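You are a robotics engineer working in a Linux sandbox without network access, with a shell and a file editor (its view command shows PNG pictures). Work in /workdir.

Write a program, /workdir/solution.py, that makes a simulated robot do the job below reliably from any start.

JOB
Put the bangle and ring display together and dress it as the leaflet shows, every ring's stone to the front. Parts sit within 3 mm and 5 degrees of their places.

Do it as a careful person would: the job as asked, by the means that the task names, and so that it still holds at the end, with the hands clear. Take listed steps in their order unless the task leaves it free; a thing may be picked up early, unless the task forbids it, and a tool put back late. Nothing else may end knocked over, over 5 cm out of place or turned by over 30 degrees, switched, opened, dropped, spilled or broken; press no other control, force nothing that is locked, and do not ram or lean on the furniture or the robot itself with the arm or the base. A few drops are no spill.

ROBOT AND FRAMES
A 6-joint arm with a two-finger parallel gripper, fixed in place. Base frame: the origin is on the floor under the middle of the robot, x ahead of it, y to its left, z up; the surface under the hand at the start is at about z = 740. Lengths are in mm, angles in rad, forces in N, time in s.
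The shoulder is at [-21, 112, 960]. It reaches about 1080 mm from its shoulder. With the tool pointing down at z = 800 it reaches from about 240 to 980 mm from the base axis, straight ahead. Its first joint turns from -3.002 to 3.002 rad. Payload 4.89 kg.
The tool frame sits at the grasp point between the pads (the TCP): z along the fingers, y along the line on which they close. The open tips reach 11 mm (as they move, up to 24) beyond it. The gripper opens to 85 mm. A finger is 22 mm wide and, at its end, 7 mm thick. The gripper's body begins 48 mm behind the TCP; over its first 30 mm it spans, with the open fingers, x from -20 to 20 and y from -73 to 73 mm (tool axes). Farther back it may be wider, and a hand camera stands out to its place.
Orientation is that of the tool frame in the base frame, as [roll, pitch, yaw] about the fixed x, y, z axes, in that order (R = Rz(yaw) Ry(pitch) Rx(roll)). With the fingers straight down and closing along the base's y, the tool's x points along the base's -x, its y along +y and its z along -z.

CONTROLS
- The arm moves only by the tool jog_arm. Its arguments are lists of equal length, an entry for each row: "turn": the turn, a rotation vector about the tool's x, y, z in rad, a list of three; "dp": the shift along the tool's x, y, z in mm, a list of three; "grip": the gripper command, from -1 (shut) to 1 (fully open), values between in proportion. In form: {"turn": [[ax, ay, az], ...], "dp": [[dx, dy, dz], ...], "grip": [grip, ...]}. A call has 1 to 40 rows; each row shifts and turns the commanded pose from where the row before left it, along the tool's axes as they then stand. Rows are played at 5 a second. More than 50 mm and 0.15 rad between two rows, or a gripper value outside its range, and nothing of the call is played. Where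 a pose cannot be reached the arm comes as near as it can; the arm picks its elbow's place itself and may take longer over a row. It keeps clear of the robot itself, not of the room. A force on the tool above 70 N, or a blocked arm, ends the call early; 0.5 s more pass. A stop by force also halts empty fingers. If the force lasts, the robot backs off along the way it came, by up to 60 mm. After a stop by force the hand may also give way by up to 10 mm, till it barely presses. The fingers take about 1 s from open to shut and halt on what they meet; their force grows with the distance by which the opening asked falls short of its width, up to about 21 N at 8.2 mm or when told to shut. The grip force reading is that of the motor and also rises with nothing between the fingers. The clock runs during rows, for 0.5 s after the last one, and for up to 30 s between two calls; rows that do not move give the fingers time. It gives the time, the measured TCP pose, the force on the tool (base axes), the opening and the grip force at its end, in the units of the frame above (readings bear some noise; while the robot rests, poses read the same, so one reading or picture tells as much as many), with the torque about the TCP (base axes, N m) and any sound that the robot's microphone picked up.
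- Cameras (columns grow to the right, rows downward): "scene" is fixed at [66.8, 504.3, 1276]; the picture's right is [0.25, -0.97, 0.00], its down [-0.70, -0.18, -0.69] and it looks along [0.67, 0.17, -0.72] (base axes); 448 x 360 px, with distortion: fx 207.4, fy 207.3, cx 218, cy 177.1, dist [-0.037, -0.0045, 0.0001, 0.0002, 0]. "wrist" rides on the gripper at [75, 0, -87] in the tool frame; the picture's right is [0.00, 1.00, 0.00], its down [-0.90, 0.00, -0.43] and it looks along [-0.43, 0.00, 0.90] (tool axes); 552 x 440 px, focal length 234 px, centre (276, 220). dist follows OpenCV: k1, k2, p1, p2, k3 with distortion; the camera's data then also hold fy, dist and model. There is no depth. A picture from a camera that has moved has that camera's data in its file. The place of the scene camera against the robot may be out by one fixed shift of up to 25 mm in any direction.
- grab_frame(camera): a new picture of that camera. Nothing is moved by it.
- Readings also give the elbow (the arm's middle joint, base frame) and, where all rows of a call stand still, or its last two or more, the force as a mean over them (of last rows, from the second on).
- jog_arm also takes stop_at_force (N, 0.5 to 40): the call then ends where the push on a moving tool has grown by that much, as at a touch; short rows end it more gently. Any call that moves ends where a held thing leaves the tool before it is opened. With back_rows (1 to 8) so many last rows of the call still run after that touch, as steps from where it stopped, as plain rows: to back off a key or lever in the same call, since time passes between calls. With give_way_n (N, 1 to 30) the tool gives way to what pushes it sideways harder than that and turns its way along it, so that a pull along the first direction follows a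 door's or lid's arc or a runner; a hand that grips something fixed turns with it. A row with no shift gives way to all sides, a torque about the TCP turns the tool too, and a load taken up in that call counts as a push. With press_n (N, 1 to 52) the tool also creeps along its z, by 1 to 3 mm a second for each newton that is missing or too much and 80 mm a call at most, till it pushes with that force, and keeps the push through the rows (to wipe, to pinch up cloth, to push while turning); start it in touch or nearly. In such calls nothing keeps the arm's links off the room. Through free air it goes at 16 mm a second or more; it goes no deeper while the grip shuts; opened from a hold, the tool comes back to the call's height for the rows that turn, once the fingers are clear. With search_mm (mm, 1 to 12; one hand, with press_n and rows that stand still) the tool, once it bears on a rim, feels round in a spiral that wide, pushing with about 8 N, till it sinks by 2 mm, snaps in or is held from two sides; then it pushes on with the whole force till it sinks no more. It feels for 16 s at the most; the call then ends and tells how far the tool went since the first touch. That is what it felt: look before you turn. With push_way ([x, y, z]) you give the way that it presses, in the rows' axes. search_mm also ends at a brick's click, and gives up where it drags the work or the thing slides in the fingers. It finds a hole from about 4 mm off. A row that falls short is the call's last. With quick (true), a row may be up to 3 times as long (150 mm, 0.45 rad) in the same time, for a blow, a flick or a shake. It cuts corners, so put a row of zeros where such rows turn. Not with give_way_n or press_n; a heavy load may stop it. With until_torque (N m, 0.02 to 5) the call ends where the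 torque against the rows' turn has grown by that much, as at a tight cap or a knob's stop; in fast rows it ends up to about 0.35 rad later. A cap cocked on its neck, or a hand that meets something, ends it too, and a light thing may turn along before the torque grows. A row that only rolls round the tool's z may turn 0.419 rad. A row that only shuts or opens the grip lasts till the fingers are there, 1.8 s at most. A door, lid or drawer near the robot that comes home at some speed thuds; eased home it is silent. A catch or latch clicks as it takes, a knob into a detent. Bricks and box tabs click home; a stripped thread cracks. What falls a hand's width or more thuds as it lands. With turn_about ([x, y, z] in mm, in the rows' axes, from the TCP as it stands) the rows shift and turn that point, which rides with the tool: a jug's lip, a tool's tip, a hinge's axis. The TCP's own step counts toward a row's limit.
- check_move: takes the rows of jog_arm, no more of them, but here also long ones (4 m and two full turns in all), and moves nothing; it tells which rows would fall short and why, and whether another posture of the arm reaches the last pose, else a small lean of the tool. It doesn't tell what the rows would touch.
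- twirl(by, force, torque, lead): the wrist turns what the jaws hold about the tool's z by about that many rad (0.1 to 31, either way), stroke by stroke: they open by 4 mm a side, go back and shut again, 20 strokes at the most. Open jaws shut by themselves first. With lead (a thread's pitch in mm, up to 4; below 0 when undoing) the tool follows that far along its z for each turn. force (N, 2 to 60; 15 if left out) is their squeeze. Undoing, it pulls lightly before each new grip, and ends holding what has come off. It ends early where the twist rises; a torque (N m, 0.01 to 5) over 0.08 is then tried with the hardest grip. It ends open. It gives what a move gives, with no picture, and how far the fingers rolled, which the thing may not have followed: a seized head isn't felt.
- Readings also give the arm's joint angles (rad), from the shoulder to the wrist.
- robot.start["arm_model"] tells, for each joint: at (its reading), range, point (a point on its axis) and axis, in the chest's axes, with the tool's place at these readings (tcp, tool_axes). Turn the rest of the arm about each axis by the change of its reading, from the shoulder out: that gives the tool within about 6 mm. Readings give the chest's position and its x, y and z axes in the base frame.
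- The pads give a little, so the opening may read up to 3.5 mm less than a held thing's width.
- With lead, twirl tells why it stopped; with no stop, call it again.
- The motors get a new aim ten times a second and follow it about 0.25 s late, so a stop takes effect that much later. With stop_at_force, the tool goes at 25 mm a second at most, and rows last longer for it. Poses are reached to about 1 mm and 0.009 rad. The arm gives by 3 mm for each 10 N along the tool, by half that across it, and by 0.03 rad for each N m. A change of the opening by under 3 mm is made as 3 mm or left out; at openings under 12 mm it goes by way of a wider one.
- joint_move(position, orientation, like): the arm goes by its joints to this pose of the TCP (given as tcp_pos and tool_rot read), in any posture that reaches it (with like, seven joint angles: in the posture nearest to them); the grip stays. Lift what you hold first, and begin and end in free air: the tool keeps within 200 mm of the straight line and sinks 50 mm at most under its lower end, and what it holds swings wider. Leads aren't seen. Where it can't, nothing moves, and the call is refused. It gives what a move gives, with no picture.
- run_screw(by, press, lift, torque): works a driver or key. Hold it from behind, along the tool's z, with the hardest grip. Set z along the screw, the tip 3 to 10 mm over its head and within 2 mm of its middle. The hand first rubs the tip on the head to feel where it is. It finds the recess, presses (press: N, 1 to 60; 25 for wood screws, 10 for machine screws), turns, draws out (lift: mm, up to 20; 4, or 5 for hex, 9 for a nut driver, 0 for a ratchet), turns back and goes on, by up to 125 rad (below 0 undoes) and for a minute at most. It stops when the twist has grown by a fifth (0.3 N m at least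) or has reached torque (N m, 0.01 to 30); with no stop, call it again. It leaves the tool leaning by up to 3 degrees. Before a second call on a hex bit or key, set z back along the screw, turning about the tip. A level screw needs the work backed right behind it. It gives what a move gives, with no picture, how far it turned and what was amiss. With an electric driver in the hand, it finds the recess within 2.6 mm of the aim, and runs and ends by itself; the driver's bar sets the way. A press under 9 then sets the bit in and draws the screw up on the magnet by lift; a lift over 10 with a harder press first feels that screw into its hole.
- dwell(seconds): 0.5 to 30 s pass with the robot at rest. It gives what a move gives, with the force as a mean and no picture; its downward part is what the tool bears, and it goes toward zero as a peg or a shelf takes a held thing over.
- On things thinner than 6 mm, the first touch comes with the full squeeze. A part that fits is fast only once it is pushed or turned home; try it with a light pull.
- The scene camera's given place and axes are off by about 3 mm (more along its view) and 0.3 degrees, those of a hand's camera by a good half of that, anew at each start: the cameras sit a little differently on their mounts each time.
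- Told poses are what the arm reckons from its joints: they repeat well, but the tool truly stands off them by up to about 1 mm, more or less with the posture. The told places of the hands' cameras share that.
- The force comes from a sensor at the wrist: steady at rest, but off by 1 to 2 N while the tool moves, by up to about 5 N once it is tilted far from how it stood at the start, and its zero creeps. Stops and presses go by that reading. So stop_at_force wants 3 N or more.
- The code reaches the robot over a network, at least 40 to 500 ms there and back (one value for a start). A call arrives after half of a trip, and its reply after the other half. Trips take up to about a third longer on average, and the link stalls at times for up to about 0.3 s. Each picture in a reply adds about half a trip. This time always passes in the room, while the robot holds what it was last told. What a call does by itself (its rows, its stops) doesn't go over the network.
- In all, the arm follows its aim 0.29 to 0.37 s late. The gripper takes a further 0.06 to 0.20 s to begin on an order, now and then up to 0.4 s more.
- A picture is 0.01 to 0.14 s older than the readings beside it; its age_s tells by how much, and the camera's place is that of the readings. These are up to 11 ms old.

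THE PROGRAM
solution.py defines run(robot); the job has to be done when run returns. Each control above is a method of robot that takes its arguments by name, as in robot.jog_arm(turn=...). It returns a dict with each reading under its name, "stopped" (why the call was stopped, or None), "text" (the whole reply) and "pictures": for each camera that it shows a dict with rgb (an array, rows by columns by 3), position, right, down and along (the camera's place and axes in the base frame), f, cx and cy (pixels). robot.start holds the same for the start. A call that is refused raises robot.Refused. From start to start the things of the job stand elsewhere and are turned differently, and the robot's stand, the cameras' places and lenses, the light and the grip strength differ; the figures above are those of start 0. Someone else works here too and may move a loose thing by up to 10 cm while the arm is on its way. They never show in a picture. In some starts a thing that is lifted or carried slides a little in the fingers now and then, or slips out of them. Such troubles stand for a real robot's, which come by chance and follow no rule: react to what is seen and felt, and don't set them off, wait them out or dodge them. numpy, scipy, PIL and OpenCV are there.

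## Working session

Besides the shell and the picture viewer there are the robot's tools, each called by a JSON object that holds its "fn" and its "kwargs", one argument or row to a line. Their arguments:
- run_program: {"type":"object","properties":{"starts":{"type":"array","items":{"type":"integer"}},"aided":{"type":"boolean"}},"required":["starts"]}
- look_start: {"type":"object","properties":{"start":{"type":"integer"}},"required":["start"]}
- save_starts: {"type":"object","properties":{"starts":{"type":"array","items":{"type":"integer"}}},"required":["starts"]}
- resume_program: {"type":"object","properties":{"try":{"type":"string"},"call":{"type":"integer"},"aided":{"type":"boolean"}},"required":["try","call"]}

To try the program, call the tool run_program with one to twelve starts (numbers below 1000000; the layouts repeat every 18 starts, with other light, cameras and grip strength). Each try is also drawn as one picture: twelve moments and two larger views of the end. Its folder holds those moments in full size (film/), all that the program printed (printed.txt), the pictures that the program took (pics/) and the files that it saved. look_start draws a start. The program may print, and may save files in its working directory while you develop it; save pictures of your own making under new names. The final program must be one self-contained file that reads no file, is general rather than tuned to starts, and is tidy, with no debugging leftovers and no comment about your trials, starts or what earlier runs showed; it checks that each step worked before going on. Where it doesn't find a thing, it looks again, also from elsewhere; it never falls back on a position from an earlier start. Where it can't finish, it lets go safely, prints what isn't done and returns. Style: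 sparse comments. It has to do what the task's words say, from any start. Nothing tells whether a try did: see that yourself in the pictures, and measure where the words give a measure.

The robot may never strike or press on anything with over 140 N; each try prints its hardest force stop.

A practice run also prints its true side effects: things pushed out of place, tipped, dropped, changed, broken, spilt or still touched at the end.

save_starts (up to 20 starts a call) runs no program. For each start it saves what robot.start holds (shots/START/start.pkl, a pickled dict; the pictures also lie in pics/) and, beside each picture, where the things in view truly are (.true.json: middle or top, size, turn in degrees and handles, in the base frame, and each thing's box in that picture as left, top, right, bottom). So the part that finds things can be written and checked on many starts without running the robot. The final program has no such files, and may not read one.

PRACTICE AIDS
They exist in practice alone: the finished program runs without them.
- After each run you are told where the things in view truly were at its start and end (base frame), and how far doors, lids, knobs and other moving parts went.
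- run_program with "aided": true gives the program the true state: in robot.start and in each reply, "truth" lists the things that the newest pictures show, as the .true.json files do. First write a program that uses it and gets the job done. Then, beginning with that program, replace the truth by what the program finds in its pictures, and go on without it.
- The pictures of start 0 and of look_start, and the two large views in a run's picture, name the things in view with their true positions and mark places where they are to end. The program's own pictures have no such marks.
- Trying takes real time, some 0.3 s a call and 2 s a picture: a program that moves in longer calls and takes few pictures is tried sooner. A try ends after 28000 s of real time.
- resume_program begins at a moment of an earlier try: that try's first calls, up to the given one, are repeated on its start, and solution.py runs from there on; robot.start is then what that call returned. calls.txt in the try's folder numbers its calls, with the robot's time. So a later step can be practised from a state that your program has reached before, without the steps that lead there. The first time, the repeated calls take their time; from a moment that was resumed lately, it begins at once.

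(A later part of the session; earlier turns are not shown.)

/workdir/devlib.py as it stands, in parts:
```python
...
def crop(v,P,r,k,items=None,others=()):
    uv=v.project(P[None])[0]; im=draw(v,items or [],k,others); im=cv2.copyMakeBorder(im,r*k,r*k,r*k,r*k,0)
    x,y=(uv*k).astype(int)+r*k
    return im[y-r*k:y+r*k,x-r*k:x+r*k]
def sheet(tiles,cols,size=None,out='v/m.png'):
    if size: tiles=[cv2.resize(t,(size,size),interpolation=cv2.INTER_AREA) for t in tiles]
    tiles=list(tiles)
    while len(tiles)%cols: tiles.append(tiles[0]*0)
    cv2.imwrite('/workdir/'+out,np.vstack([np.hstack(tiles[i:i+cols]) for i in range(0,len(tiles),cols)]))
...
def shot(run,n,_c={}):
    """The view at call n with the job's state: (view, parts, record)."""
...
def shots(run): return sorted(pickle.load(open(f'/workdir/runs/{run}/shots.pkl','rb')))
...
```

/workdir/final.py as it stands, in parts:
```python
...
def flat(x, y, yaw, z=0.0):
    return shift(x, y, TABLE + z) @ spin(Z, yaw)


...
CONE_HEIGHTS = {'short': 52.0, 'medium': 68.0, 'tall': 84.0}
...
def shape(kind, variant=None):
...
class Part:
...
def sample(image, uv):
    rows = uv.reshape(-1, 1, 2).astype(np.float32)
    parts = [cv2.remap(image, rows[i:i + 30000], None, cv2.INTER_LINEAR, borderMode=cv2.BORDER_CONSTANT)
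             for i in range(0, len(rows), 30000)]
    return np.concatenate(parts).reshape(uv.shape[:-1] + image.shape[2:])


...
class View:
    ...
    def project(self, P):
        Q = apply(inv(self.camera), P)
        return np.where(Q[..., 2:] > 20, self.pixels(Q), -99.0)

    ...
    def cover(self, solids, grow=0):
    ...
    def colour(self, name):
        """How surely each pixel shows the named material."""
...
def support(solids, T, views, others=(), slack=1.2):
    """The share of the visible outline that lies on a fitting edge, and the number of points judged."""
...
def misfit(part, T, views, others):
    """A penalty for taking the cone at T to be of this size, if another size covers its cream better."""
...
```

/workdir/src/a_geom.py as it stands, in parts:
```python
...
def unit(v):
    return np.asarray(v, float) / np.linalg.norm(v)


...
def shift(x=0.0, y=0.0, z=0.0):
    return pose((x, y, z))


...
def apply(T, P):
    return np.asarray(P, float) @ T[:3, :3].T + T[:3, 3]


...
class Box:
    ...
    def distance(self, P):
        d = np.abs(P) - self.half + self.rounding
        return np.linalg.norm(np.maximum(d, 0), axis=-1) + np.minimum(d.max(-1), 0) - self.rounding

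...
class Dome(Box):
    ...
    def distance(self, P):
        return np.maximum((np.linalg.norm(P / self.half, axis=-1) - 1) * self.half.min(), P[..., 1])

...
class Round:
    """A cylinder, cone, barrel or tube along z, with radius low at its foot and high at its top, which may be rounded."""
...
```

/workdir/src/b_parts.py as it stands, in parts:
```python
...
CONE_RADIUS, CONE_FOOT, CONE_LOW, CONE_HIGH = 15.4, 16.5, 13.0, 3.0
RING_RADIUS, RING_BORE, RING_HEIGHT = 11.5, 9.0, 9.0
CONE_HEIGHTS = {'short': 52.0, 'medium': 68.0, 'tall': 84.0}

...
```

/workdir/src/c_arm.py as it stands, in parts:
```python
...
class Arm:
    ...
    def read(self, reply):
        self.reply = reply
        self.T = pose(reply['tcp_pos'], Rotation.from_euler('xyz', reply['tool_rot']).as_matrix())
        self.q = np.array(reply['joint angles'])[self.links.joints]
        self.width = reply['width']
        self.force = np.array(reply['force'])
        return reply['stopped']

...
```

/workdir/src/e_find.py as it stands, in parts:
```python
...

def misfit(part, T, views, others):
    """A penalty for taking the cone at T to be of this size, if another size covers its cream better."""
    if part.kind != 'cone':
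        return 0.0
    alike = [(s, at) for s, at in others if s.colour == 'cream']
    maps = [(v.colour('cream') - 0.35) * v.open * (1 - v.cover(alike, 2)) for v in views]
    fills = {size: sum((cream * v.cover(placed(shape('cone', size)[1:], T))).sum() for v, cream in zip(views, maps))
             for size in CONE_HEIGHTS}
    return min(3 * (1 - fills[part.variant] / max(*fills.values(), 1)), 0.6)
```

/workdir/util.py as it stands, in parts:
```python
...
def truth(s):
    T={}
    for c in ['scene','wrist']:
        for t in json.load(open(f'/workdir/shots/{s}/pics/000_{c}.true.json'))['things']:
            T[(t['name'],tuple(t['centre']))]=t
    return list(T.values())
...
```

```bash
cd /workdir && cat src/i_job.py src/j_run.py; cat devlib.py; cat h_log.py h_full.py
```

```text
# ---------------------------------------------------------------- the job

HOOK = BAR_HALF - 18
LIFTED = BANGLE_BORE - BAR_RADIUS - 1.5

# The measured miss, in mm and degrees, up to which a part is left as it is.
GOOD = {'post': (3, 3.5), 'bar': (3, 3.5), 'cone': (3, 4), 'bangle': (1.4, 3), 'ring': (2.2, 3.5)}


def along_bar(x):
    """The shift that takes a hanging bangle from x to just off the nearer end of the bar."""
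    return np.array([np.sign(x) * (BAR_HALF + 22) - x, 0, LIFTED])


class Job(Hands):
    def fit_plugged(self, part):
        lead, force = (PIN_HEIGHT, 15) if part.kind == 'cone' else (TENON, 25)
        way = (lead + 12) * Z
        goal = self.take(part, 'fit', home(part), way, [self.post if part is self.bar else self.board])
        self.lift()
        for search in (4, 7):
            T = self.carry(goal, way)
            if self.plug(T, lead, force, search):
                self.release(True)
                part.T = self.board.T @ goal
                return
            self.lift(T[2, 3] + way[2] - self.arm.T[2, 3])
        raise Trouble(f'the {part} does not go in')

    def hookable(self, part, x):
        """Whether a bangle fresh from the table can be hung on the bar at x."""
        poses = [self.board.T @ on_bar(x) @ S for S in symmetries('bangle')]
        ways = [self.board.T[:3, :3] @ along_bar(x)]
        return any(self.planner.stance(part, grasp, poses, ways) for grasp in grasps('bangle', part.variant, 'hang'))

    def hang(self, goal, T):
        """Slides the held bangle along the bar to the tool pose T, and lets it down."""
        part, arm = self.held, self.arm
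        self.settle(shift(z=LIFTED) @ T, 6)
        self.settle(shift(z=6) @ T)
        arm.line(shift(z=-1) @ T, step=1.5, stop_at_force=3)
        log('  hung', bool(arm.reply['stopped']), (arm.T - T)[:3, 3], arm.force)
        if not self.holding():
            raise Trouble(f'the {part} is not in the fingers')
        self.release(True)
        part.T = self.board.T @ goal

    def hook(self, part):
        """Hangs a bangle from the table on its own end of the bar, or on the other if that is out of reach."""
        end = np.sign(home(part)[0, 3]) * HOOK
        end = end if self.hookable(part, end) else -end
        goal = self.take(part, 'hang', on_bar(end), along_bar(end), [])
        self.lift()
        self.hang(goal, self.carry(goal, along_bar(end)))

    def slide(self, part):
        """Takes a hanging bangle from above and shifts it by as much as it was seen to be off."""
        seen, place, axis = part.T, self.board.T @ home(part), self.board.T[:3, 0]
        goal = self.pick(part, lambda: self.planner.slide(part, place, LIFTED))
        taken = self.arm.T @ self.hold
        bias = (taken - seen)[:3, 3] @ axis
        T = pose(axis * (bias if abs(bias) < 8 else 0)) @ goal @ inv(self.hold)
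        self.lift(LIFTED)
        self.hang(inv(self.board.T) @ goal, T)

    def change_ends(self, part):
        axes, now = self.board.T[:3, :3], inv(self.board.T) @ part.T
        off, way = along_bar(now[0, 3]), along_bar(home(part)[0, 3])
        goal = inv(self.board.T) @ self.pick(part, lambda: self.planner.transfer(
            part, 'fit', [self.board.T @ home(part)], [axes @ way], [], off=axes @ off))
        self.lift(LIFTED)
        self.settle(pose(axes[:, 0] * off[0]) @ self.arm.aim, 6)
        self.hang(goal, self.carry(goal, way))

    def fit_bangle(self, part):
        if not part.mounted:
            self.hook(part)
        elif (inv(self.board.T) @ part.T)[0, 3] * home(part)[0, 3] > 0:
            self.slide(part)
        else:
            self.change_ends(part)

    def fit_ring(self, part):
        arm, cone = self.arm, self.cones[part.pin]
        lead = BOARD_TOP + CONE_HEIGHTS[cone.variant] + RING_HEIGHT / 2 - home(part)[2, 3]
        way, clear = (lead + 8) * Z, lift_off(part)
        goal = self.take(part, 'fit', home(part), way, [cone])
        self.lift(clear)
        T = self.carry(goal, way)
        self.settle(shift(z=lead + 5) @ T)
        arm.line(shift(z=-6) @ T, step=3, stop_at_force=6)
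        log('  seated', arm.reply['stopped'], (arm.T - T)[:3, 3], arm.force)
        if (arm.T - T)[2, 3] > 8 or not self.holding():
            raise Trouble(f'the {part} does not go down on its cone')
        # A light press wedges the ring level, so that its stone does not tip it.
        arm.line(shift(z=-2.4) @ arm.aim)
        self.release(True)

    def miss(self, part, views, needed):
        """How far from its place the views show a part, in mm and degrees; None if they do not show it."""
        aligned, bearers = [], [self.bar] if part.kind == 'bangle' else self.stand(part)
        for view, seen in [(view, self.align(view, part.T[:3, 3], bearers, needed)) for view in views]:
            if seen is not None:
                aligned.append(copy.copy(view))
                aligned[-1].camera = self.board.T @ inv(seen) @ view.camera
        if not aligned or not self.sight(part, aligned):
            return None
        seen, place = part.T, most_like(part.T, self.board.T @ home(part), part.kind)
        off = (seen - place)[:3, 3]
        if len(aligned) == 1 and part.kind != 'bangle':
            # One view tells depth badly.
            ray = unit((seen - aligned[0].camera)[:3, 3])
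            off = off - 0.7 * (off @ ray) * ray
        round_part = part.kind in ('bangle', 'cone')
        turn = angle(seen[:3, 2], place[:3, 2]) if round_part else np.degrees(np.linalg.norm(rotvec(inv(place) @ seen)))
        log(' MISS', part, (inv(self.board.T) @ seen - home(part))[:3, 3], round(np.linalg.norm(off), 1), round(turn, 1))
        return np.array([np.linalg.norm(off), turn])

    def facing(self, part, unlike):
        """A close picture of a part on the stand, taken from the front where the arm can."""
        points, square = apply(part.T, part.skin), heading(self.board.T[:3, 1])
        span = 135 + 0.5 * np.linalg.norm(np.ptp(points, axis=0))
        tilts = (10, 0, 25, -10, 40) if part.kind == 'bangle' else (-20, -30, 55, -10, 45, 0, 10)
        for yaws in ([square + 180 + d for d in (0, 15, -15, 30, -30)], range(0, 360, 20)):
            views = self.views_of(points, span, 1, (part,), unlike, yaws=yaws, tilts=tilts)
            if views:
                return views
        return []

    def inspect(self, part, lenience):
        """Tells whether a part that sits on the stand is in its place; a near miss gets a second look."""
        limit = lenience * np.array(GOOD[part.kind])
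        for doubt in (False, True):
            if doubt:
                self.measure_stand(part)
            views = []
            for _ in range(2):
                views += self.facing(part, views)
                miss = self.miss(part, views, 0.25 if doubt else 0.45)
                if miss is not None and not 1 < max(miss / limit) < 3:
                    break
            if miss is not None:
                place = most_like(part.T, self.board.T @ home(part), part.kind)
                good = bool(np.all(miss <= limit))
                if good and part.kind != 'bangle':
                    part.T = place
                elif part.kind == 'ring' and miss[0] < 4:
                    part.T = pose(place[:3, 3], part.T[:3, :3])
                return good
        self.lose(part, part.T)
        raise Trouble(f'the {part} is not seen on the stand')

    def see_to(self, part, lenience=1.0):
        """Fits a part and checks it, as often as it takes within reason; tells whether it was in place already."""
        fit = {'bangle': self.fit_bangle, 'ring': self.fit_ring}.get(part.kind, self.fit_plugged)
        fits = searches = stuck = 0
        for attempt in range(20):
            try:
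                self.free_hand()
                if part.T is None and searches:
                    self.recount()
                if part.T is None:
                    known = [p for p in self.kit if p.T is not None]
                    self.find(part)
                    self.find_missing(known)
                if part is self.bar and attempt and not part.mounted:
                    self.find_mortise()
                if part.mounted and self.inspect(part, max(lenience, min(0.7 + 0.15 * fits, 1.4))):
                    return fits == 0
                if upset(part) or stuck > 1:
                    stuck = 1
                    (self.right if upset(part) else self.shove)(part)
                    self.lose(part, part.T)
                else:
                    fit(part)
                    fits, stuck = fits + 1, 0
            except (Trouble, self.robot.Refused) as why:
                print(f'{part}: {why}')
                log('TROUBLE', part, why)
                searches += isinstance(why, NotFound)
                if searches > 2:
                    break
                if isinstance(why, NoPlan):
                    stuck = 1 if part.mounted else stuck + 1
                    if stuck == 1:
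                        self.lose(part, part.T)
        raise Trouble(f'the {part} could not be put in its place')

    def complete(self, part, lenience=1.0):
        """Sees to a part and then to whatever had to come off for it; tells whether it was in place already."""
        self.done.discard(part)
        untouched = self.see_to(part, lenience)
        self.done.add(part)
        while self.taken_off:
            self.complete(self.taken_off.pop())
        return untouched

    def steps(self):
        """The parts in the leaflet's order."""
        yield self.post
        yield self.bar
        for step in BANGLE_STEPS:
            # A bangle that has to be hooked on at the other end goes first, while that end is free.
            yield from sorted((self.bangles[c] for c in step),
                              key=lambda part: self.hookable(part, np.sign(home(part)[0, 3]) * HOOK))
        yield from self.cones
        yield from self.rings.values()

    @contextmanager
    def foreseeing(self, part):
        """Has the model show the stand as it will be when this part's turn comes."""
        earlier = {p: p.T for p in self.kit[:self.kit.index(part)]}
        for p in earlier:
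            p.T = self.board.T @ home(p)
        yield
        for p, T in earlier.items():
            p.T = T

    def handy(self, part, T, merit):
        poses = [T @ S for S in symmetries(part.kind)]
        return any(self.planner.stance(part, grasp, poses, [25 * Z], best=merit - grasp.merit)
                   for grasp in grasps(part.kind, part.variant, 'fit'))

    def gather(self, part):
        """Moves a part to a handier place if the stand is going to be in the way of taking it."""
        with self.foreseeing(part):
            if part.T is None or self.handy(part, part.T, -2):
                return
        spots = self.free_spots(part)[:150]
        with self.foreseeing(part):
            spots = list(itertools.islice((T for T in spots if self.handy(part, T, 8)), 12))
        self.relocate(part, spots)

    def build(self):
        self.survey()
        for part in (*self.cones, *self.rings.values()):
            try:
                self.free_hand()
                self.gather(part)
            except (Trouble, self.robot.Refused) as why:
                print(f'{part}: {why}')
        for part in self.steps():
            self.complete(part)
        # The bangles and rings can only be in place if what bears them is, too.
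        for _ in range(3):
            if all([self.complete(part, 1.4) for part in (*self.bangles.values(), *self.rings.values())]):
                break
        self.rise()

    def give_up(self):
        """Lets go of what the hand holds, low over whatever is beneath if it cannot be put down, and draws clear."""
        with suppress(Trouble, self.robot.Refused):
            self.free_hand()
        with suppress(Trouble, self.robot.Refused):
            if self.held is not None:
                self.arm.line(shift(z=TABLE - self.arm.T[2, 3]) @ self.arm.aim, step=5, stop_at_force=4)
                self.release(False)
            self.rise()
        print('Not done:', ', '.join(str(part) for part in self.kit if part not in self.done))


def run(robot):
    job = Job(robot)
    try:
        job.build()
        print('The display is built and dressed.')
    except (Trouble, robot.Refused) as why:
        print(f'Stopping: {why}.')
        job.give_up()
from util import *
import glob,re,os,time
for f in sorted(glob.glob('/workdir/src/*.py')): exec(compile(open(f).read(),f,'exec'))
NAMES={'jade':'green','gilt':'gilt','carnelian':'red','lapis':'blue'}
def true_part(t):
    n=t['name'];c=t['centre'];y=t['yaw']
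    if n=='display board': return Part('board',None,flat(c[0],c[1],y))
    if n=='square post': return Part('post',None,flat(c[0],c[1],y,14)@spin(X,90))
    if n=='bangle bar': return Part('bar',None,flat(c[0],c[1],y,23))
    if n.endswith(' bangle'): return Part('bangle',NAMES[n.split()[0]],flat(c[0],c[1],y,7.5))
    if n.endswith('cone'): return Part('cone',n.split()[0],flat(c[0],c[1],y))
    if n.endswith('enamel ring'): return Part('ring',n.split()[0],flat(c[0],c[1],y,4.5)@shift(y=3.9))
def true_parts(s): return [p for p in map(true_part,truth(s%18)) if p]
def pics(run,cam='wrist'): return [load(f) for f in sorted(glob.glob(f'/workdir/runs/{run}/pics/*{cam}.png'))]
MOUNT=pose((75,0,-87),Rotation.from_matrix(np.array([[0,1,0],[-0.9026,0,-0.4305],[-0.4305,0,0.9026]]).T).as_matrix())
def views_of(ps,width=85,grey=None,mount=None):
    grey=table_grey(ps[:5]) if grey is None else grey
    out=[]
    for p in ps:
        C=pose(p['position'],Rotation.from_matrix(np.array([p['right'],p['down'],p['along']]).T).as_matrix())
        out.append(View(p,grey,C@inv(MOUNT if mount is None else mount),width))
    return out
def mount_of(s):
    d=start(s);p=d['pictures']['wrist']
    return inv(pose(d['tcp_pos'],Rotation.from_euler('xyz',d['tool_rot']).as_matrix()))@pose(p['position'],Rotation.from_matrix(np.array([p['right'],p['down'],p['along']]).T).as_matrix())
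def draw(view,items,k=3,others=(),masked=True):
    im=cv2.resize(view.rgb[:,:,::-1].astype(np.uint8),None,fx=k,fy=k,interpolation=cv2.INTER_CUBIC)
    for solids,T in items:
        C=inv(view.camera)@T
        for s,P,N in outline(view,solids,C,others):
            uv=view.pixels(apply(C,P)); o,w=edges(view,s.colour,uv,N,2)
            for q,oo,ww in zip(uv,o,w):
                cv2.circle(im,tuple(np.round((q+.5)*k-.5).astype(int).tolist()),1,(0,255,0) if ww>.4 and abs(oo)<1.2 else (0,0,255),-1 if k>2 else 0)
    return im
def log(*a): print(*a)
def montage(run,idx=None,cols=5,f=.6,out='v/m.png'):
    fs=sorted(glob.glob(f'/workdir/runs/{run}/pics/*wrist.png'))
    fs=fs if idx is None else [fs[i] for i in idx]
    t=[]
    for x in fs:
        im=cv2.resize(cv2.imread(x),None,fx=f,fy=f,interpolation=cv2.INTER_AREA if f<1 else cv2.INTER_CUBIC); cv2.putText(im,os.path.basename(x)[:-10],(3,14),0,.5,(0,255,255),1); t.append(im)
    while len(t)%cols: t.append(t[0]*0)
    cv2.imwrite('/workdir/'+out,np.vstack([np.hstack(t[i:i+cols]) for i in range(0,len(t),cols)]))
def replay(run):
    s=int(run.split('start')[1]); ps=pics(run); grey=table_grey(ps[1:5]); V=views_of(ps,85,grey,mount_of(s%18) if s<18 else None)
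    parts=true_parts(s); b=parts[0]
    mv=lambda x:b.T@nudge(np.array([x[0],x[1],0,0,0,x[2]]))
    x=solve(lambda x:[(v,b.shape,inv(v.told@nudge(x[3:]))@mv(x)) for v in V[1:9]],(10,10,10,2.5,2.5,2.5,.25,.25,.25),(5,3,2,2),[q for p in parts[1:] for q in p.solids()])
    for v in V: v.camera=v.told@nudge(x[3:])
    b.T=mv(x)
    return V,parts
def crop(v,P,r,k,items=None,others=()):
    uv=v.project(P[None])[0]; im=draw(v,items or [],k,others); im=cv2.copyMakeBorder(im,r*k,r*k,r*k,r*k,0)
    x,y=(uv*k).astype(int)+r*k
    return im[y-r*k:y+r*k,x-r*k:x+r*k]
def sheet(tiles,cols,size=None,out='v/m.png'):
    if size: tiles=[cv2.resize(t,(size,size),interpolation=cv2.INTER_AREA) for t in tiles]
    tiles=list(tiles)
    while len(tiles)%cols: tiles.append(tiles[0]*0)
    cv2.imwrite('/workdir/'+out,np.vstack([np.hstack(tiles[i:i+cols]) for i in range(0,len(tiles),cols)]))
import pickle
def shot(run,n,_c={}):
    """The view at call n with the job's state: (view, parts, record)."""
    if run not in _c: _c[run]=pickle.load(open(f'/workdir/runs/{run}/shots.pkl','rb'))
    r=_c[run][n]; p=load(sorted(glob.glob(f'/workdir/runs/{run}/pics/*_wrist.png'),key=lambda f:int(os.path.basename(f).split('_')[0]))[1+sorted(_c[run]).index(n)])
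    last=_c[run][max(_c[run])]
    v=View(p,last['grey'],r['tool'],r['width']); v.camera=v.told@last['fix']
    parts=[Part(k) for k in ('leaflet','board','post','bar')]+[Part('bangle',c) for s in BANGLE_STEPS for c in s]+[Part('cone',s,pin=i) for i,s in enumerate(CONE_ROW)]+[Part('ring',c,pin=i) for i,c in enumerate(RING_ROW)]
    for q,(T,m) in zip(parts,r['parts']): q.T,q.mounted=T,m
    if r['held'] is not None: parts[r['held']].T=r['tool']@r['hold']
    return v,parts,r
def shots(run): return sorted(pickle.load(open(f'/workdir/runs/{run}/shots.pkl','rb')))
def overlay(run,n,k=2,only=None):
    v,ps,r=shot(run,n); ps=[p for p in ps[1:] if p.T is not None]
    im=cv2.resize(v.rgb[:,:,::-1].astype(np.uint8),None,fx=k,fy=k,interpolation=cv2.INTER_CUBIC)
    for p in ps:
        C=inv(v.camera)@p.T
        for s,P,N in outline(v,p.shape,C,[x for q in ps if q is not p for x in q.solids()]):
            uv=v.pixels(apply(C,P)); o,w=edges(v,s.colour,uv,N,2)
            for q,oo,ww in zip(uv,o,w): cv2.circle(im,tuple(np.round((q+.5)*k-.5).astype(int).tolist()),1,(0,255,0) if ww>.4 and abs(oo)<1.2 else (0,0,255),-1 if k>2 else 0)
    cv2.putText(im,str(n),(5,20),0,.7,(0,255,255),2)
    return im
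def grid(ims,cols,w=None,out='v/m.png'):
    if w: ims=[cv2.resize(i,(w,int(i.shape[0]*w/i.shape[1])),interpolation=cv2.INTER_AREA) for i in ims]
    sheet(ims,cols,None,out)
class _Fake:
    Refused=ValueError
    def __init__(s,n): s.start=start(n%18)
def job_at(run,n):
    """A Job with the state at picture n (no robot)."""
    v,parts,r=shot(run,n); k=int(run.split('start')[1]); J=Job(_Fake(k))
    for p,q in zip(J.room.parts,parts): p.T,p.mounted=q.T,q.mounted
    J.room.ground=r['ground']; J.room.walls=r.get('walls') or pickle.load(open('walls.pkl','rb')).get(k%18,[]); J.front=r.get('front',shift(-900)@spin(Z,180)); J.fix=r['fix']; J.grey=r['grey']
    J.arm.T=J.arm.aim=r['tool']; J.arm.q=J.arm.links.inverse(r['tool'],0); J.arm.width=r['width']
    if r['held'] is not None:
        J.held=J.room.parts[r['held']]; J.held.T=None; J.hold=r['hold']; J.grasp=Grasp.__new__(Grasp); J.grasp.__dict__.update(r['grasp'])
    return J,v,r


import time as _time
np.set_printoptions(suppress=True, linewidth=220, precision=2)
_T0 = _time.process_time()
_LOG = []
def log(*a):
    _LOG.append(' '.join(str(x) for x in a).replace('array', '').replace('np.float64', ''))
def flush_log():
    open('log.txt', 'w').write('\n'.join(_LOG) + f'\ncpu {_time.process_time() - _T0:.0f}\n')

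import pickle as _pickle
NAMES={'jade':'green','gilt':'gilt','carnelian':'red','lapis':'blue'}
class Spy:
    """Records the state of the job at each picture."""
    def __init__(self, robot):
        self._r = robot; self.start = robot.start; self.Refused = robot.Refused; self.truth = robot.start.get('truth'); self.n = 0
        self.job = None; self.shots = {}; self.all_truth = {}
    def __getattr__(self, name):
        def call(**k):
            r = getattr(self._r, name)(**k)
            self.n += 1
            if r.get('time_s', 0) > globals().get("CAP", 2300) and not getattr(self.job, 'over', 0): self.job.over = 1; raise RuntimeError('time cap')
            if name == 'grab_frame':
                J = self.job
                self.truth = r.get('truth'); _LOG.append(f'#{self.n}')
                for t in self.truth or []: self.all_truth[t['name']] = t
                self.shots[self.n] = dict(tool=J.arm.T, width=J.arm.width, fix=J.fix, grey=J.grey, truth=self.truth, hold=J.hold, time=J.arm.reply['time_s'],
                    held=None if J.held is None else J.room.parts.index(J.held), parts=[(p.T, p.mounted) for p in J.room.parts],
                    grasp=None if J.grasp is None else dict(J.grasp.__dict__), grip=J.arm.grip, aim=J.arm.aim, done=[J.kit.index(p) for p in J.done], ground=J.room.ground, front=J.front, walls=J.room.walls)
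            elif name == 'check_move': pass
            elif r['stopped'] and 'as much as was asked' not in r['stopped'] and 'it sank' not in r['stopped'] or 'short' in r['text'] or 'reach' in r['text']:
                log('   REPLY', self.n, r['text'][:260].replace('\n', ' | '))
            elif r.get('sound') or 'heard' in r['text'] or 'sound' in r['text']:
                log('   SOUND', r.get('sound'), r['text'][-200:])
            return r
        return call
    def save(self):
        _pickle.dump(self.shots, open('shots.pkl', 'wb'))

def true_of(truth, part):
    name = {'post': 'square post', 'bar': 'bangle bar', 'board': 'display board'}.get(part.kind)
    if part.kind == 'bangle': name = {v: k for k, v in NAMES.items()}[part.variant] + ' bangle'
    if part.kind == 'cone': name = part.variant + ' ring cone'
    if part.kind == 'ring': name = part.variant + ' enamel ring'
    c = [t for t in truth or [] if t['name'] == name]
    if part.T is not None: c.sort(key=lambda t: np.linalg.norm(np.array(t['centre']) - part.T[:3, 3]))
    return c[0] if c else None

def mid(part):
    return np.array({'cone': (0, 0, CONE_HEIGHTS.get(part.variant, 0) / 2), 'ring': (0, -3.9, 0)}.get(part.kind, (0, 0, 0)), float)

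def final(J):
    truth = (J.robot._r.grab_frame(camera='scene').get('truth') or []) + (J.robot.truth or [])
    b = true_of(truth, J.board)
    if not b: return
    B = flat(*b['centre'][:2], b['yaw']); out = []
    for p in J.kit:
        t = true_of(truth, p)
        if t:
            e = apply(inv(B), t['centre']) - apply(home(p), mid(p)); yaw = (t['yaw'] - b['yaw'] + 180) % 360 - 180
            if p.kind != 'ring': yaw = (yaw + 45) % 90 - 45
            out.append('%s(%.1f %.1f %.1f%s t%d)' % (str(p)[:2] + p.kind[0], *e, '' if p.kind == 'cone' else ' y%d' % yaw, t['tilt']))
    log('FINAL board', (inv(B) @ J.board.T)[:2, 3], ' '.join(out))

class Logged(Job):
    def feel_hold(self, view, fresh=False):
        Job.feel_hold(self, view, fresh)
        p = self.held; p.T = self.arm.T @ self.hold; t = true_of(self.robot.truth, p); p.T = None
        if t: log(' HELD', p, apply(inv(self.arm.T), t['centre']) - apply(self.hold, mid(p)), apply(inv(self.arm.T), t['centre']) - apply(inv(self.grasp.shut), mid(p)), t['tilt'])

    def miss(self, part, views, needed):
        m = Job.miss(self, part, views, needed)
        t = true_of(self.robot.truth, part)
        if t: log(' TRUE', part, apply(inv(self.board.T), t['centre']) - apply(home(part), mid(part)), round((t['yaw'] - heading(self.board.T[:3, 0]) + 180) % 360 - 180, 1), t.get('tilt'))
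        return m

def harness(robot, cls, body):
    import traceback
    robot = Spy(robot)
    J = robot.job = cls(robot)
    try:
        body(J)
    except Exception:
        print(traceback.format_exc()[-600:])
    try: final(J)
    except Exception: print(traceback.format_exc()[-300:])
    flush_log(); robot.save()

def _body(J):
    try:
        J.build()
        print('done', J.arm.reply['time_s'])
    except (Trouble, J.robot.Refused) as why:
        print(f'Stopping: {why}.')
        J.give_up()

def run(robot):
    harness(robot, Logged, _body)
```

```bash
cd /workdir && head -150 runs/038_start45/log.txt | cut -c1-260 | grep -v '^#' | head -70; python - <<'E'
from devlib import *
for t in truth(45%18):
    if 'cone' in t['name']: print(t['name'],t['centre'])
print(shots('038_start45')[:30])
E
```

```text
 front -135.3868641379678 345.0 0.23
 candidates post [(1.65, ([161., 773.])), (0.73, ([149., 779.])), (0.53, ([156., 766.])), (0.47, ([181., 762.])), (0.4, ([106., 803.]))]
 candidates bar [(1.48, ([441., 761.])), (0.64, ([431., 779.])), (0.56, ([457., 772.])), (0.53, ([427., 752.]))]
 candidates gilt bangle [(1.7, ([590., 300.])), (0.2, ([534., 336.])), (0.2, ([549., 354.])), (0.23, ([609., 236.])), (0.22, ([644., 264.]))]
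 candidates red bangle [(1.71, ([658., 377.])), (0.22, ([600., 410.])), (0.2, ([601., 341.])), (0.21, ([678., 315.])), (0.2, ([715., 413.]))]
 candidates green bangle [(1.58, ([568., 466.])), (0.31, ([  15., 1011.])), (0.25, ([-26., 981.])), (0.23, ([ -37., 1064.])), (0.22, ([ -74., 1034.]))]
 candidates blue bangle [(1.74, ([499., 379.])), (0.18, ([446., 421.])), (0.19, ([470., 440.])), (0.18, ([434., 365.])), (0.22, ([548., 333.]))]
 candidates short cone [(1.17, ([405., 629.])), (1.3, ([ 39., 848.])), (0.9, ([161., 878.])), (0.83, ([311., 890.])), (0.47, ([ 89., 545.])), (-0.21, ([432., 166.]))]
 candidates medium cone [(1.31, ([161., 876.])), (1.28, ([311., 890.])), (0.97, ([ 89., 545.])), (0.74, ([ 39., 848.])), (-0.21, ([432., 163.]))]
 candidates tall cone [(1.25, ([ 89., 545.])), (0.65, ([312., 889.])), (0.34, ([ 40., 846.])), (-0.22, ([431., 162.]))]
 candidates medium cone [(1.28, ([311., 890.])), (0.74, ([ 39., 848.])), (-0.21, ([432., 163.]))]
 candidates short cone [(1.3, ([ 39., 848.])), (-0.21, ([432., 166.]))]
 candidates orange ring [(0.84, ([436., 153.])), (0.44, ([423., 171.])), (0.35, ([453., 165.]))]
 candidates blue ring [(0.79, ([285., 342.])), (0.3, ([306., 349.]))]
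 candidates purple ring [(1.2, ([457., 600.])), (0.31, ([449., 578.])), (0.3, ([436., 610.]))]
 candidates green ring [(1.01, ([378., 333.])), (0.37, ([369., 352.])), (0.34, ([359., 321.]))]
 candidates pink ring [(1.48, ([335., 255.])), (0.38, ([344., 277.])), (0.34, ([343., 234.])), (0.26, ([318., 268.]))]
 wall 90 665.0 0.23
 wall 180 450.0 0.25
 wall 270 615.0 0.06
calibrate [-0.49 -0.39  0.45 -1.43  2.72 -2.78  0.34  0.17 -0.32] [ 0.62 -1.22  0.2 ]
 candidates post [(1.45, ([161., 773.])), (0.6, ([173., 766.])), (0.43, ([135., 786.])), (0.41, ([156., 763.])), (0.38, ([196., 754.]))]
 candidates bar [(1.4, ([442., 763.])), (0.74, ([433., 779.])), (0.46, ([424., 750.])), (0.47, ([458., 772.]))]
 candidates gilt bangle [(1.55, ([593., 300.])), (0.17, ([535., 334.])), (0.16, ([526., 304.])), (0.17, ([653., 326.])), (0.17, ([653., 274.]))]
 candidates red bangle [(1.53, ([659., 379.])), (0.17, ([599., 408.])), (0.17, ([606., 337.])), (0.21, ([715., 415.])), (0.19, ([712., 338.]))]
 candidates green bangle [(1.51, ([571., 466.])), (0.24, ([-29., 984.])), (0.22, ([  14., 1013.])), (0.23, ([ -75., 1037.])), (0.2, ([ -44., 1070.]))]
 candidates blue bangle [(1.43, ([500., 379.])), (0.16, ([450., 422.])), (0.16, ([470., 439.])), (0.16, ([493., 446.])), (0.16, ([532., 438.]))]
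 candidates short cone [(1.21, ([406., 630.])), (1.02, ([ 36., 849.])), (0.87, ([ 88., 544.])), (0.79, ([160., 879.])), (0.66, ([311., 893.])), (-0.24, ([435., 159.]))]
 candidates medium cone [(1.12, ([ 88., 543.])), (1.2, ([311., 892.])), (1.18, ([161., 878.])), (0.74, ([ 36., 849.])), (-0.25, ([435., 159.]))]
 candidates tall cone [(0.81, ([161., 878.])), (0.62, ([311., 892.])), (0.44, ([ 37., 848.])), (-0.26, ([434., 158.]))]
 candidates medium cone [(1.2, ([311., 892.])), (0.74, ([ 36., 849.])), (-0.25, ([435., 159.]))]
 candidates short cone [(1.02, ([ 36., 849.])), (-0.24, ([435., 159.]))]
 candidates orange ring [(0.82, ([438., 153.])), (0.35, ([424., 171.])), (0.34, ([452., 174.]))]
 candidates blue ring [(1.01, ([289., 340.])), (0.28, ([277., 361.])), (0.23, ([529., 385.]))]
 candidates purple ring [(1.15, ([457., 601.])), (0.42, ([446., 583.])), (0.31, ([477., 592.])), (0.27, ([438., 615.]))]
 candidates green ring [(0.98, ([379., 332.])), (0.27, ([371., 351.]))]
 candidates pink ring [(1.36, ([336., 254.])), (0.32, ([317., 242.])), (0.27, ([327., 272.])), (0.3, ([348., 235.]))]
 wall 90 665.0 0.24
 wall 180 450.0 0.25
 wall 270 615.0 0.06
 sight orange ring 0.8 [-0.06 -0.99  0.  ] [0.   0.   2.48]
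 sight blue ring 0.86 [-0.35 -0.28  0.  ] [ 0.    0.   -1.03]
 sight purple ring 0.79 [1.88 0.7  0.  ] [0.   0.   2.82]
 sight green ring 0.83 [ 0.6  -1.37  0.  ] [ 0.    0.   -2.23]
 sight pink ring 0.78 [ 0.02 -0.72  0.  ] [ 0.    0.   -1.86]
pick post 22.4 tilt 45 45
 sight post 0.88 [-0.29  2.54  0.  ] [-0.   -0.   -0.03]
 sight post 0.88 [0.14 0.11 0.  ] [-0.   -0.    0.02]
  at [-0.59 -0.41 -0.14] [-0.4 -0.1 -1.9]
  shut 28.1 28.5 [-0.7 -0.3 -1.7]
 hold post w 28.1 0 [0.92 0.97] [-0.09  0.07 -0.09] [-0. -0. -0.]
 HELD post [-0.01 -0.28  0.66] [ 0.4  -0.25  0.85] 90
 hold post w 28.1 0 [0.08 0.08 0.  ] [ 0.   -0.25  0.  ] [-0.  0.  0.]
 HELD post [ 0.03 -0.54  0.19] [ 0.45 -0.51  0.38] 0
 align 0.43 [ 0.87  0.02 -0.59] [-0.06]
  push 6 [-0.13 -0.4   0.55] [-0.2  0.5 -0.5]
  push 25 [-0.2   0.    0.05] [-0.5 -0.1 -0.5]
 released 0.14 0.39
 align 0.92 [-0.54 -0.82 -1.27] [0.11]
 sight post 0.76 [0.21 0.13 0.46] [ 0.55 -0.18 -0.34]
 MISS post [0.04 0.24 0.46] 0.5 0.7
 TRUE post [-0.1   0.38  0.  ] -179.7 0
pick bar 23.6 tilt 0 0
 sight bar 0.93 [1.78 0.02 0.  ] [ 0.    0.   -0.18]
 sight bar 0.88 [0.21 0.04 0.  ] [ 0.    0.   -0.02]
  at [-0.07 -0.25  0.02] [ 0.4 -0.2  0.1]
  shut 46.1 28.6 [-0.7 -0.8  0.1]
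 hold bar w 46.1 0 [0.96 0.96] [ 0.2  -0.52  0.16] [-0.  0.  0.]
 HELD bar [-1.17  0.13 -0.48] [-1.16 -0.13 -0.12] 0
 hold bar w 46.1 0 [0.92 0.92] [-0.04  0.16 -0.03] [ 0. -0.  0.]
short ring cone [37.0, 851.0, 766.0]
medium ring cone [161.0, 881.0, 774.0]
tall ring cone [88.0, 546.0, 782.0]
medium ring cone [312.0, 895.0, 774.0]
short ring cone [406.0, 632.0, 766.0]
[3, 5, 7, 9, 11, 13, 15, 17, 19, 21, 23, 25, 27, 29, 31, 33, 35, 37, 39, 41, 44, 49, 51, 56, 58, 65, 67, 71, 73, 78]
```

```bash
cd /workdir && cat > t_size.py <<'E'
from devlib import *
run='038_start45'
ns=shots(run)
P=np.array([88,546,782.])
tiles=[]
for n in ns[:16]:
    v,parts,r=shot(run,n)
    uv=v.project(P[None])[0]
    if not (10<uv[0]<540 and 10<uv[1]<430): continue
    T=flat(88,545,0)
    a=crop(v,P,45,3,[(shape('cone','tall'),T)])
    c=v.colour('cream'); im=cv2.copyMakeBorder(cv2.resize((c*255).astype(np.uint8),None,fx=3,fy=3),135,135,135,135,0)
    x,y=(uv*3).astype(int)+135
    b=cv2.cvtColor(im[y-135:y+135,x-135:x+135],cv2.COLOR_GRAY2BGR)
    cv2.putText(a,f'{n} d{np.linalg.norm(v.camera[:3,3]-P):.0f}',(3,14),0,.5,(0,255,255),1)
    tiles+= [a,b]
    print(n,[round(misfit(Part('cone',s),T,[v],[]),2) for s in CONE_HEIGHTS],[np.round(support(shape('cone',s),T,[v]),2) for s in CONE_HEIGHTS])
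sheet(tiles,8,200)
E
python t_size.py
```

```text
3 [0.6, np.float32(0.2), np.float32(0.0)] [array([ 0.58, 46.  ]), array([ 0.67, 48.  ]), array([ 0.79, 52.  ])]
5 [0.6, np.float32(0.17), np.float32(0.0)] [array([ 0.44, 59.  ]), array([ 0.5, 57. ]), array([ 0.52, 55.  ])]
7 [np.float32(0.56), np.float32(0.14), np.float32(0.0)] [array([ 0.39, 37.  ]), array([ 0.44, 40.  ]), array([ 0.31, 43.  ])]
9 [np.float32(0.54), np.float32(0.01), np.float32(0.0)] [array([ 0.55, 33.  ]), array([ 0.65, 35.  ]), array([ 0.68, 39.  ])]
13 [np.float32(0.38), np.float32(0.14), np.float32(0.0)] [array([ 0.29, 42.  ]), array([ 0.32, 43.  ]), array([ 0.3, 44. ])]
15 [0.6, np.float32(0.26), np.float32(0.0)] [array([ 0.31, 52.  ]), array([ 0.32, 56.  ]), array([ 0.47, 60.  ])]
19 [np.float32(0.0), np.float32(0.01), np.float32(0.0)] [array([ 0.51, 46.  ]), array([ 0.56, 44.  ]), array([ 0.53, 44.  ])]
23 [0.6, np.float32(0.4), np.float32(0.0)] [array([ 0.67, 62.  ]), array([ 0.73, 69.  ]), array([ 0.86, 80.  ])]
25 [np.float32(0.38), np.float32(0.17), np.float32(0.0)] [array([ 0.06, 16.  ]), array([ 0.06, 17.  ]), array([ 0.04, 17.  ])]
```

View /workdir/v/m.png

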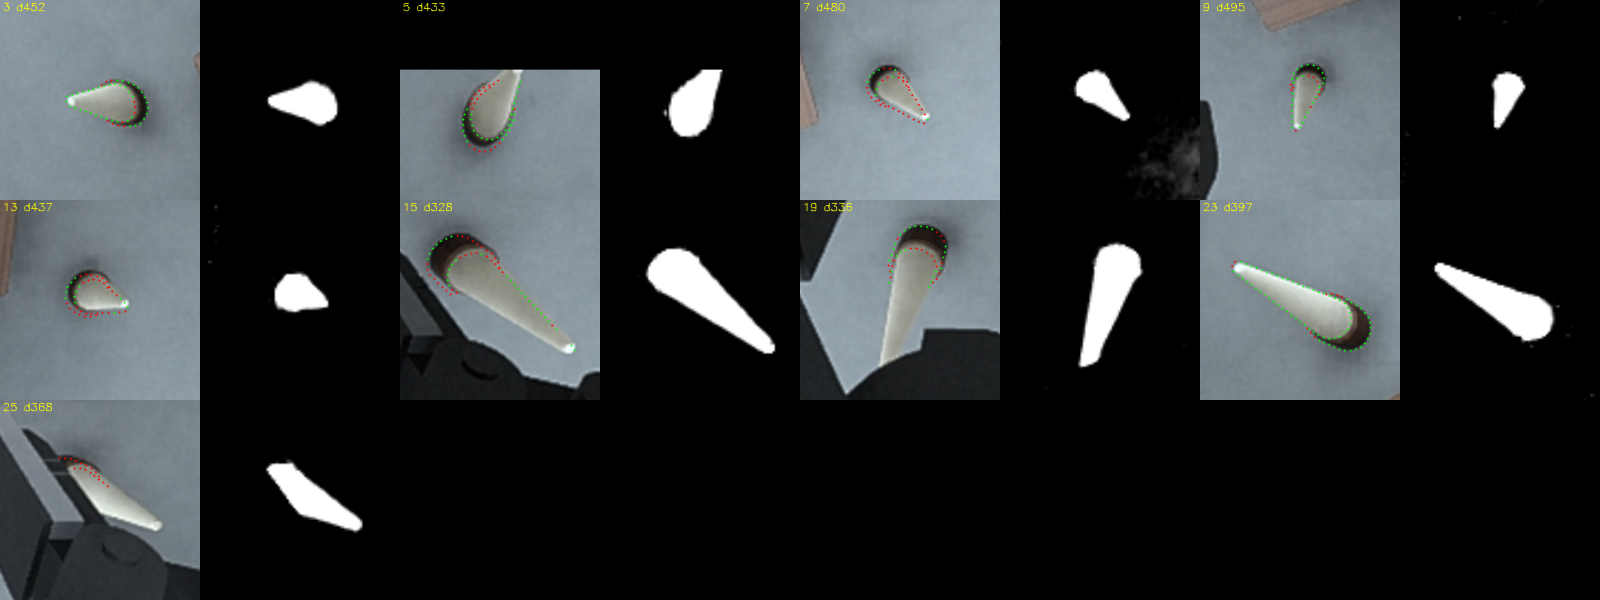

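```bash
cd /workdir && cp -r src src_old9 && cat ed.py && ls runs | tail -30 && python - <<'E'
import re
s=open('src/e_find.py').read()
i=s.index('def misfit(')
s=s[:i]+'''def rises_past(height, T, views, others):
    """How surely the cone at T is taller than this height, from -1 to 1; a view counts where it has that spot clear."""
    axis, total, count = apply(T, np.outer(height + np.arange(4, 12), Z)), 0.0, 2.0
    lower = [(Round(CONE_RADIUS, CONE_HIGH, height, shift(z=height / 2)), T)]
    for view in views:
        ray = unit(view.camera[:3, 3] - axis[4])
        side, cream = 12 * unit(np.cross(ray, T[:3, 2])), view.colour('cream')
        before = (axis[:, None] + np.arange(8, 130, 4.0)[:, None] * ray).reshape(-1, 3)
        clear = distance(others, before, 4.0).reshape(len(axis), -1).min(1) > 2
        beside = np.maximum(*(sample(cream, view.project(axis + way * side)) for way in (1, -1)))
        weight = clear * (1 - beside) * sample(view.open * (1 - view.cover(lower, 1)), view.project(axis))
        total += weight @ (2 * sample(cv2.dilate(cream, np.ones((3, 3))), view.project(axis)) - 1)
        count += weight.sum()
    return total / count


def misfit(part, T, views, others):
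    """A penalty for taking the cone at T to be of this size: it must rise past the next smaller size and no farther."""
    if part.kind != 'cone':
        return 0.0
    height = CONE_HEIGHTS[part.variant]
    return 0.8 * max(rises_past(height, T, views, others), -rises_past(height - CONE_STEP, T, views, others), 0)
'''
open('src/e_find.py','w').write(s)
s=open('src/b_parts.py').read()
s=s.replace("CONE_HEIGHTS = {'short': 52.0, 'medium': 68.0, 'tall': 84.0}","CONE_STEP, CONE_HEIGHTS = 16.0, {'short': 52.0, 'medium': 68.0, 'tall': 84.0}")
open('src/b_parts.py','w').write(s)
E
sed -n 1,220p src/a_geom.py; nproc
```

```text
def path(f): return '/workdir/'+f if '.' in f else '/workdir/src/'+f+'.py'
def sub(f,a,b):
    f=path(f); s=open(f).read(); assert s.count(a)==1,(f,a,s.count(a)); open(f,'w').write(s.replace(a,b))
def swap(f,a,b,new):
    """replaces the text from a up to (not including) b"""
    f=path(f); s=open(f).read(); i=s.index(a); j=s.index(b,i+1) if b else len(s); open(f,'w').write(s[:i]+new+s[j:])
026_start13
027_start3
028_start12
028_start13
029_start1
029_start6
030_start14
030_start5
031_start22
031_start25
031_start26
031_start30
032_start14
032_start5
033_start5
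034_start14
035_start14
036_start22
037_start36
037_start37
037_start38
037_start39
037_start41
037_start42
038_start38
038_start45
038_start46
038_start47
038_start49
038_start50
"""Builds the bangle and ring display and dresses it as its leaflet shows."""
import copy
import itertools
import re
from contextlib import contextmanager, suppress
from functools import lru_cache

import cv2
import numpy as np
from scipy.spatial.transform import Rotation

TABLE = 740.0
X, Y, Z = np.eye(3)


class Trouble(Exception):
    """A step did not work out."""


# ---------------------------------------------------------------- geometry

def unit(v):
    return np.asarray(v, float) / np.linalg.norm(v)


def pose(p=(0, 0, 0), R=None):
    T = np.eye(4)
    T[:3, 3] = p
    if R is not None:
        T[:3, :3] = R
    return T


def shift(x=0.0, y=0.0, z=0.0):
    return pose((x, y, z))


def spin(axis, degrees):
    return pose(R=cv2.Rodrigues(np.asarray(axis, float) * np.radians(degrees))[0])


def inv(T):
    return np.linalg.inv(T)


def apply(T, P):
    return np.asarray(P, float) @ T[:3, :3].T + T[:3, 3]


def rotvec(R):
    return Rotation.from_matrix(R[:3, :3]).as_rotvec()


def angle(a, b):
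    return np.degrees(np.arccos(np.clip(unit(a) @ unit(b), -1, 1)))


def apart(A, B):
    return np.linalg.norm(A[:3, 3] - B[:3, 3])


def heading(v):
    return np.degrees(np.arctan2(v[1], v[0]))


def flat(x, y, yaw, z=0.0):
    return shift(x, y, TABLE + z) @ spin(Z, yaw)


def blend(A, B, t):
    turn = Rotation.from_rotvec(t * rotvec(inv(A) @ B)).as_matrix()
    return pose(A[:3, 3] + t * (B[:3, 3] - A[:3, 3]), A[:3, :3] @ turn)


def circle(radius, z, n=32):
    a = np.arange(n) * 2 * np.pi / n
    return np.stack([radius * np.cos(a), radius * np.sin(a), np.full(n, float(z))], 1)


class Box:
    def __init__(self, size, at=None, colour=None, rounding=0.0):
        self.half, self.rounding = np.array(size, float) / 2, rounding
        self.at = np.eye(4) if at is None else at
        self.colour = colour
        bulges = [unit(v) * rounding for v in itertools.product((0, 1), repeat=3) if any(v)] if rounding else [0]
        self.corners = np.array([signs * (self.half - rounding + bulge)
                                 for signs in itertools.product((-1, 1), repeat=3) for bulge in bulges])
        self.reach = np.linalg.norm(self.half)

    def distance(self, P):
        d = np.abs(P) - self.half + self.rounding
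        return np.linalg.norm(np.maximum(d, 0), axis=-1) + np.minimum(d.max(-1), 0) - self.rounding

    def skin(self, step):
        axes = [np.linspace(-h, h, int(np.ceil(2 * h / step)) + 1) for h in self.half]
        P = np.stack(np.meshgrid(*axes), -1).reshape(-1, 3)
        return P[self.distance(P) > -1e-6]


class Dome(Box):
    """Half an egg with these semi-axes, bulging towards -y."""

    def __init__(self, axes, at, colour):
        super().__init__(2 * np.array(axes), at, colour)
        hoops = np.vstack([circle(np.cos(a), -np.sin(a), 20) for a in np.linspace(0, 1.4, 6)])
        self.corners = hoops[:, (0, 2, 1)] * self.half

    def distance(self, P):
        return np.maximum((np.linalg.norm(P / self.half, axis=-1) - 1) * self.half.min(), P[..., 1])

    def skin(self, step):
        return self.corners[::7]


class Round:
    """A cylinder, cone, barrel or tube along z, with radius low at its foot and high at its top, which may be rounded."""

    def __init__(self, low, high, length, at=None, colour=None, bore=0.0, belly=0.0, rounding=0.0):
        self.low, self.high, self.h, self.bore, self.belly = low, high, length / 2, bore, belly
        self.at = np.eye(4) if at is None else at
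        self.colour = colour
        levels = np.linspace(-self.h, self.h, 5 if belly else 2)
        hoops = [(self.radius(z), z) for z in levels]
        if rounding:
            hoops[-1:] = [(high - rounding * (1 - np.cos(a)), self.h - rounding * (1 - np.sin(a)))
                          for a in np.linspace(0, np.pi / 2, 5)]
        self.corners = np.vstack([circle(r, z) for r, z in hoops])
        self.reach = np.hypot(max(low, high) + belly, self.h)

    def radius(self, z):
        t = np.clip(z / self.h, -1, 1)
        return self.low + (self.high - self.low) * (t + 1) / 2 + self.belly * (1 - t * t)

    def distance(self, P):
        r = np.hypot(P[..., 0], P[..., 1])
        side = r - self.radius(P[..., 2])
        if self.bore:
            side = np.maximum(side, self.bore - r)
        end = np.abs(P[..., 2]) - self.h
        outside = np.hypot(np.maximum(side, 0), np.maximum(end, 0))
        return outside + np.minimum(np.maximum(side, end), 0)

    def skin(self, step):
        levels = np.linspace(-self.h, self.h, int(np.ceil(2 * self.h / step)) + 1)
        hoops = [(self.radius(z), z) for z in levels]
        for z in (-self.h, self.h):
            hoops += [(r, z) for r in np.arange(self.bore, self.radius(z), step)]
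        return np.vstack([circle(r, z, int(2 * np.pi * r / step) + 3) for r, z in hoops])


def skin(solids, step):
    return np.vstack([apply(s.at, s.skin(step)) for s in solids])


def placed(solids, T):
    return [(s, T @ s.at) for s in solids]


def moved(solid, T):
    solid = copy.copy(solid)
    solid.at = T @ solid.at
    return solid


def distance(solids, P, far=60.0):
    """Distance of each point from the nearest of the placed solids, capped at far."""
    d = np.full(len(P), far)
    low, high = P.min(0), P.max(0)
    for s, T in solids:
        c = T[:3, 3]
        if np.linalg.norm(np.maximum(np.maximum(low - c, c - high), 0)) < s.reach + far:
            d = np.minimum(d, s.distance((P - c) @ T[:3, :3]))
    return d


# ---------------------------------------------------------------- the hand

def tip(width):
    """How far the finger tips reach beyond the TCP."""
    return float(np.interp(width, (0, 21, 30, 47, 60, 74, 85), (24, 24, 23.4, 21.3, 18.6, 15, 11)))


def link(a, b, depth, thickness):
    """A finger link between two (y, z) points."""
    a, b = np.array([0, *a]), np.array([0, *b])
    along = unit(b - a)
    at = pose((a + b) / 2, np.array([X, np.cross(along, X), along]).T)
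    return Box((depth, thickness, np.linalg.norm(b - a) + thickness * 0.7), at)


@lru_cache(None)
def hand(width):
    y, z = width / 2, tip(width)
    knee = (53 + 0.14 * width, -58 - 0.32 * width)
    finger = [Box((22, 7, 38), shift(0, y + 3.5, z - 19)),
              link((y + 7, z - 19), (y + 24, z - 50), 14, 9),
              link((y + 7, z - 40), (y + 24, z - 51), 27, 12),
              link((y + 8, z - 44), (13, -78), 39, 13),
              link((y + 25, z - 51), knee, 27, 13),
              link((31, -84), knee, 20, 13)]
    mirrored = [Box(2 * s.half, spin(Z, 180) @ s.at) for s in finger]
    return finger + mirrored + [Box((40, 44, 14), shift(z=-55)),
                                Box((40, 76, 20), shift(z=-70)),
                                Round(39, 39, 88, shift(z=-126)),
                                Box((26, 40, 44), shift(-46, 0, -97)),
                                Box((44, 14, 14), shift(54, 0, -109) @ spin(Y, -25.5)),
                                Box((28, 40, 26), shift(80, 0, -97) @ spin(Y, -25.5))]


SHUT_TIPS = skin(hand(0)[0:7:6], 5)
OPEN_PADS = [Box((22, 1.2, 26), shift(0, y, -2), 'black') for y in (-43.1, 43.1)]


@lru_cache(None)
def hand_skin(width):
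    """Points on the hand, and the room that each should be given."""
    solids = hand(width)
    room = [0, 1, 2, 2, 3, 3] * 2 + [2, 3, 4, 5, 5, 6]
    points = [skin([s], 6 + 1.5 * r) for s, r in zip(solids, room)]
    return np.vstack(points), np.concatenate([np.full(len(p), r) for p, r in zip(points, room)])
2
```

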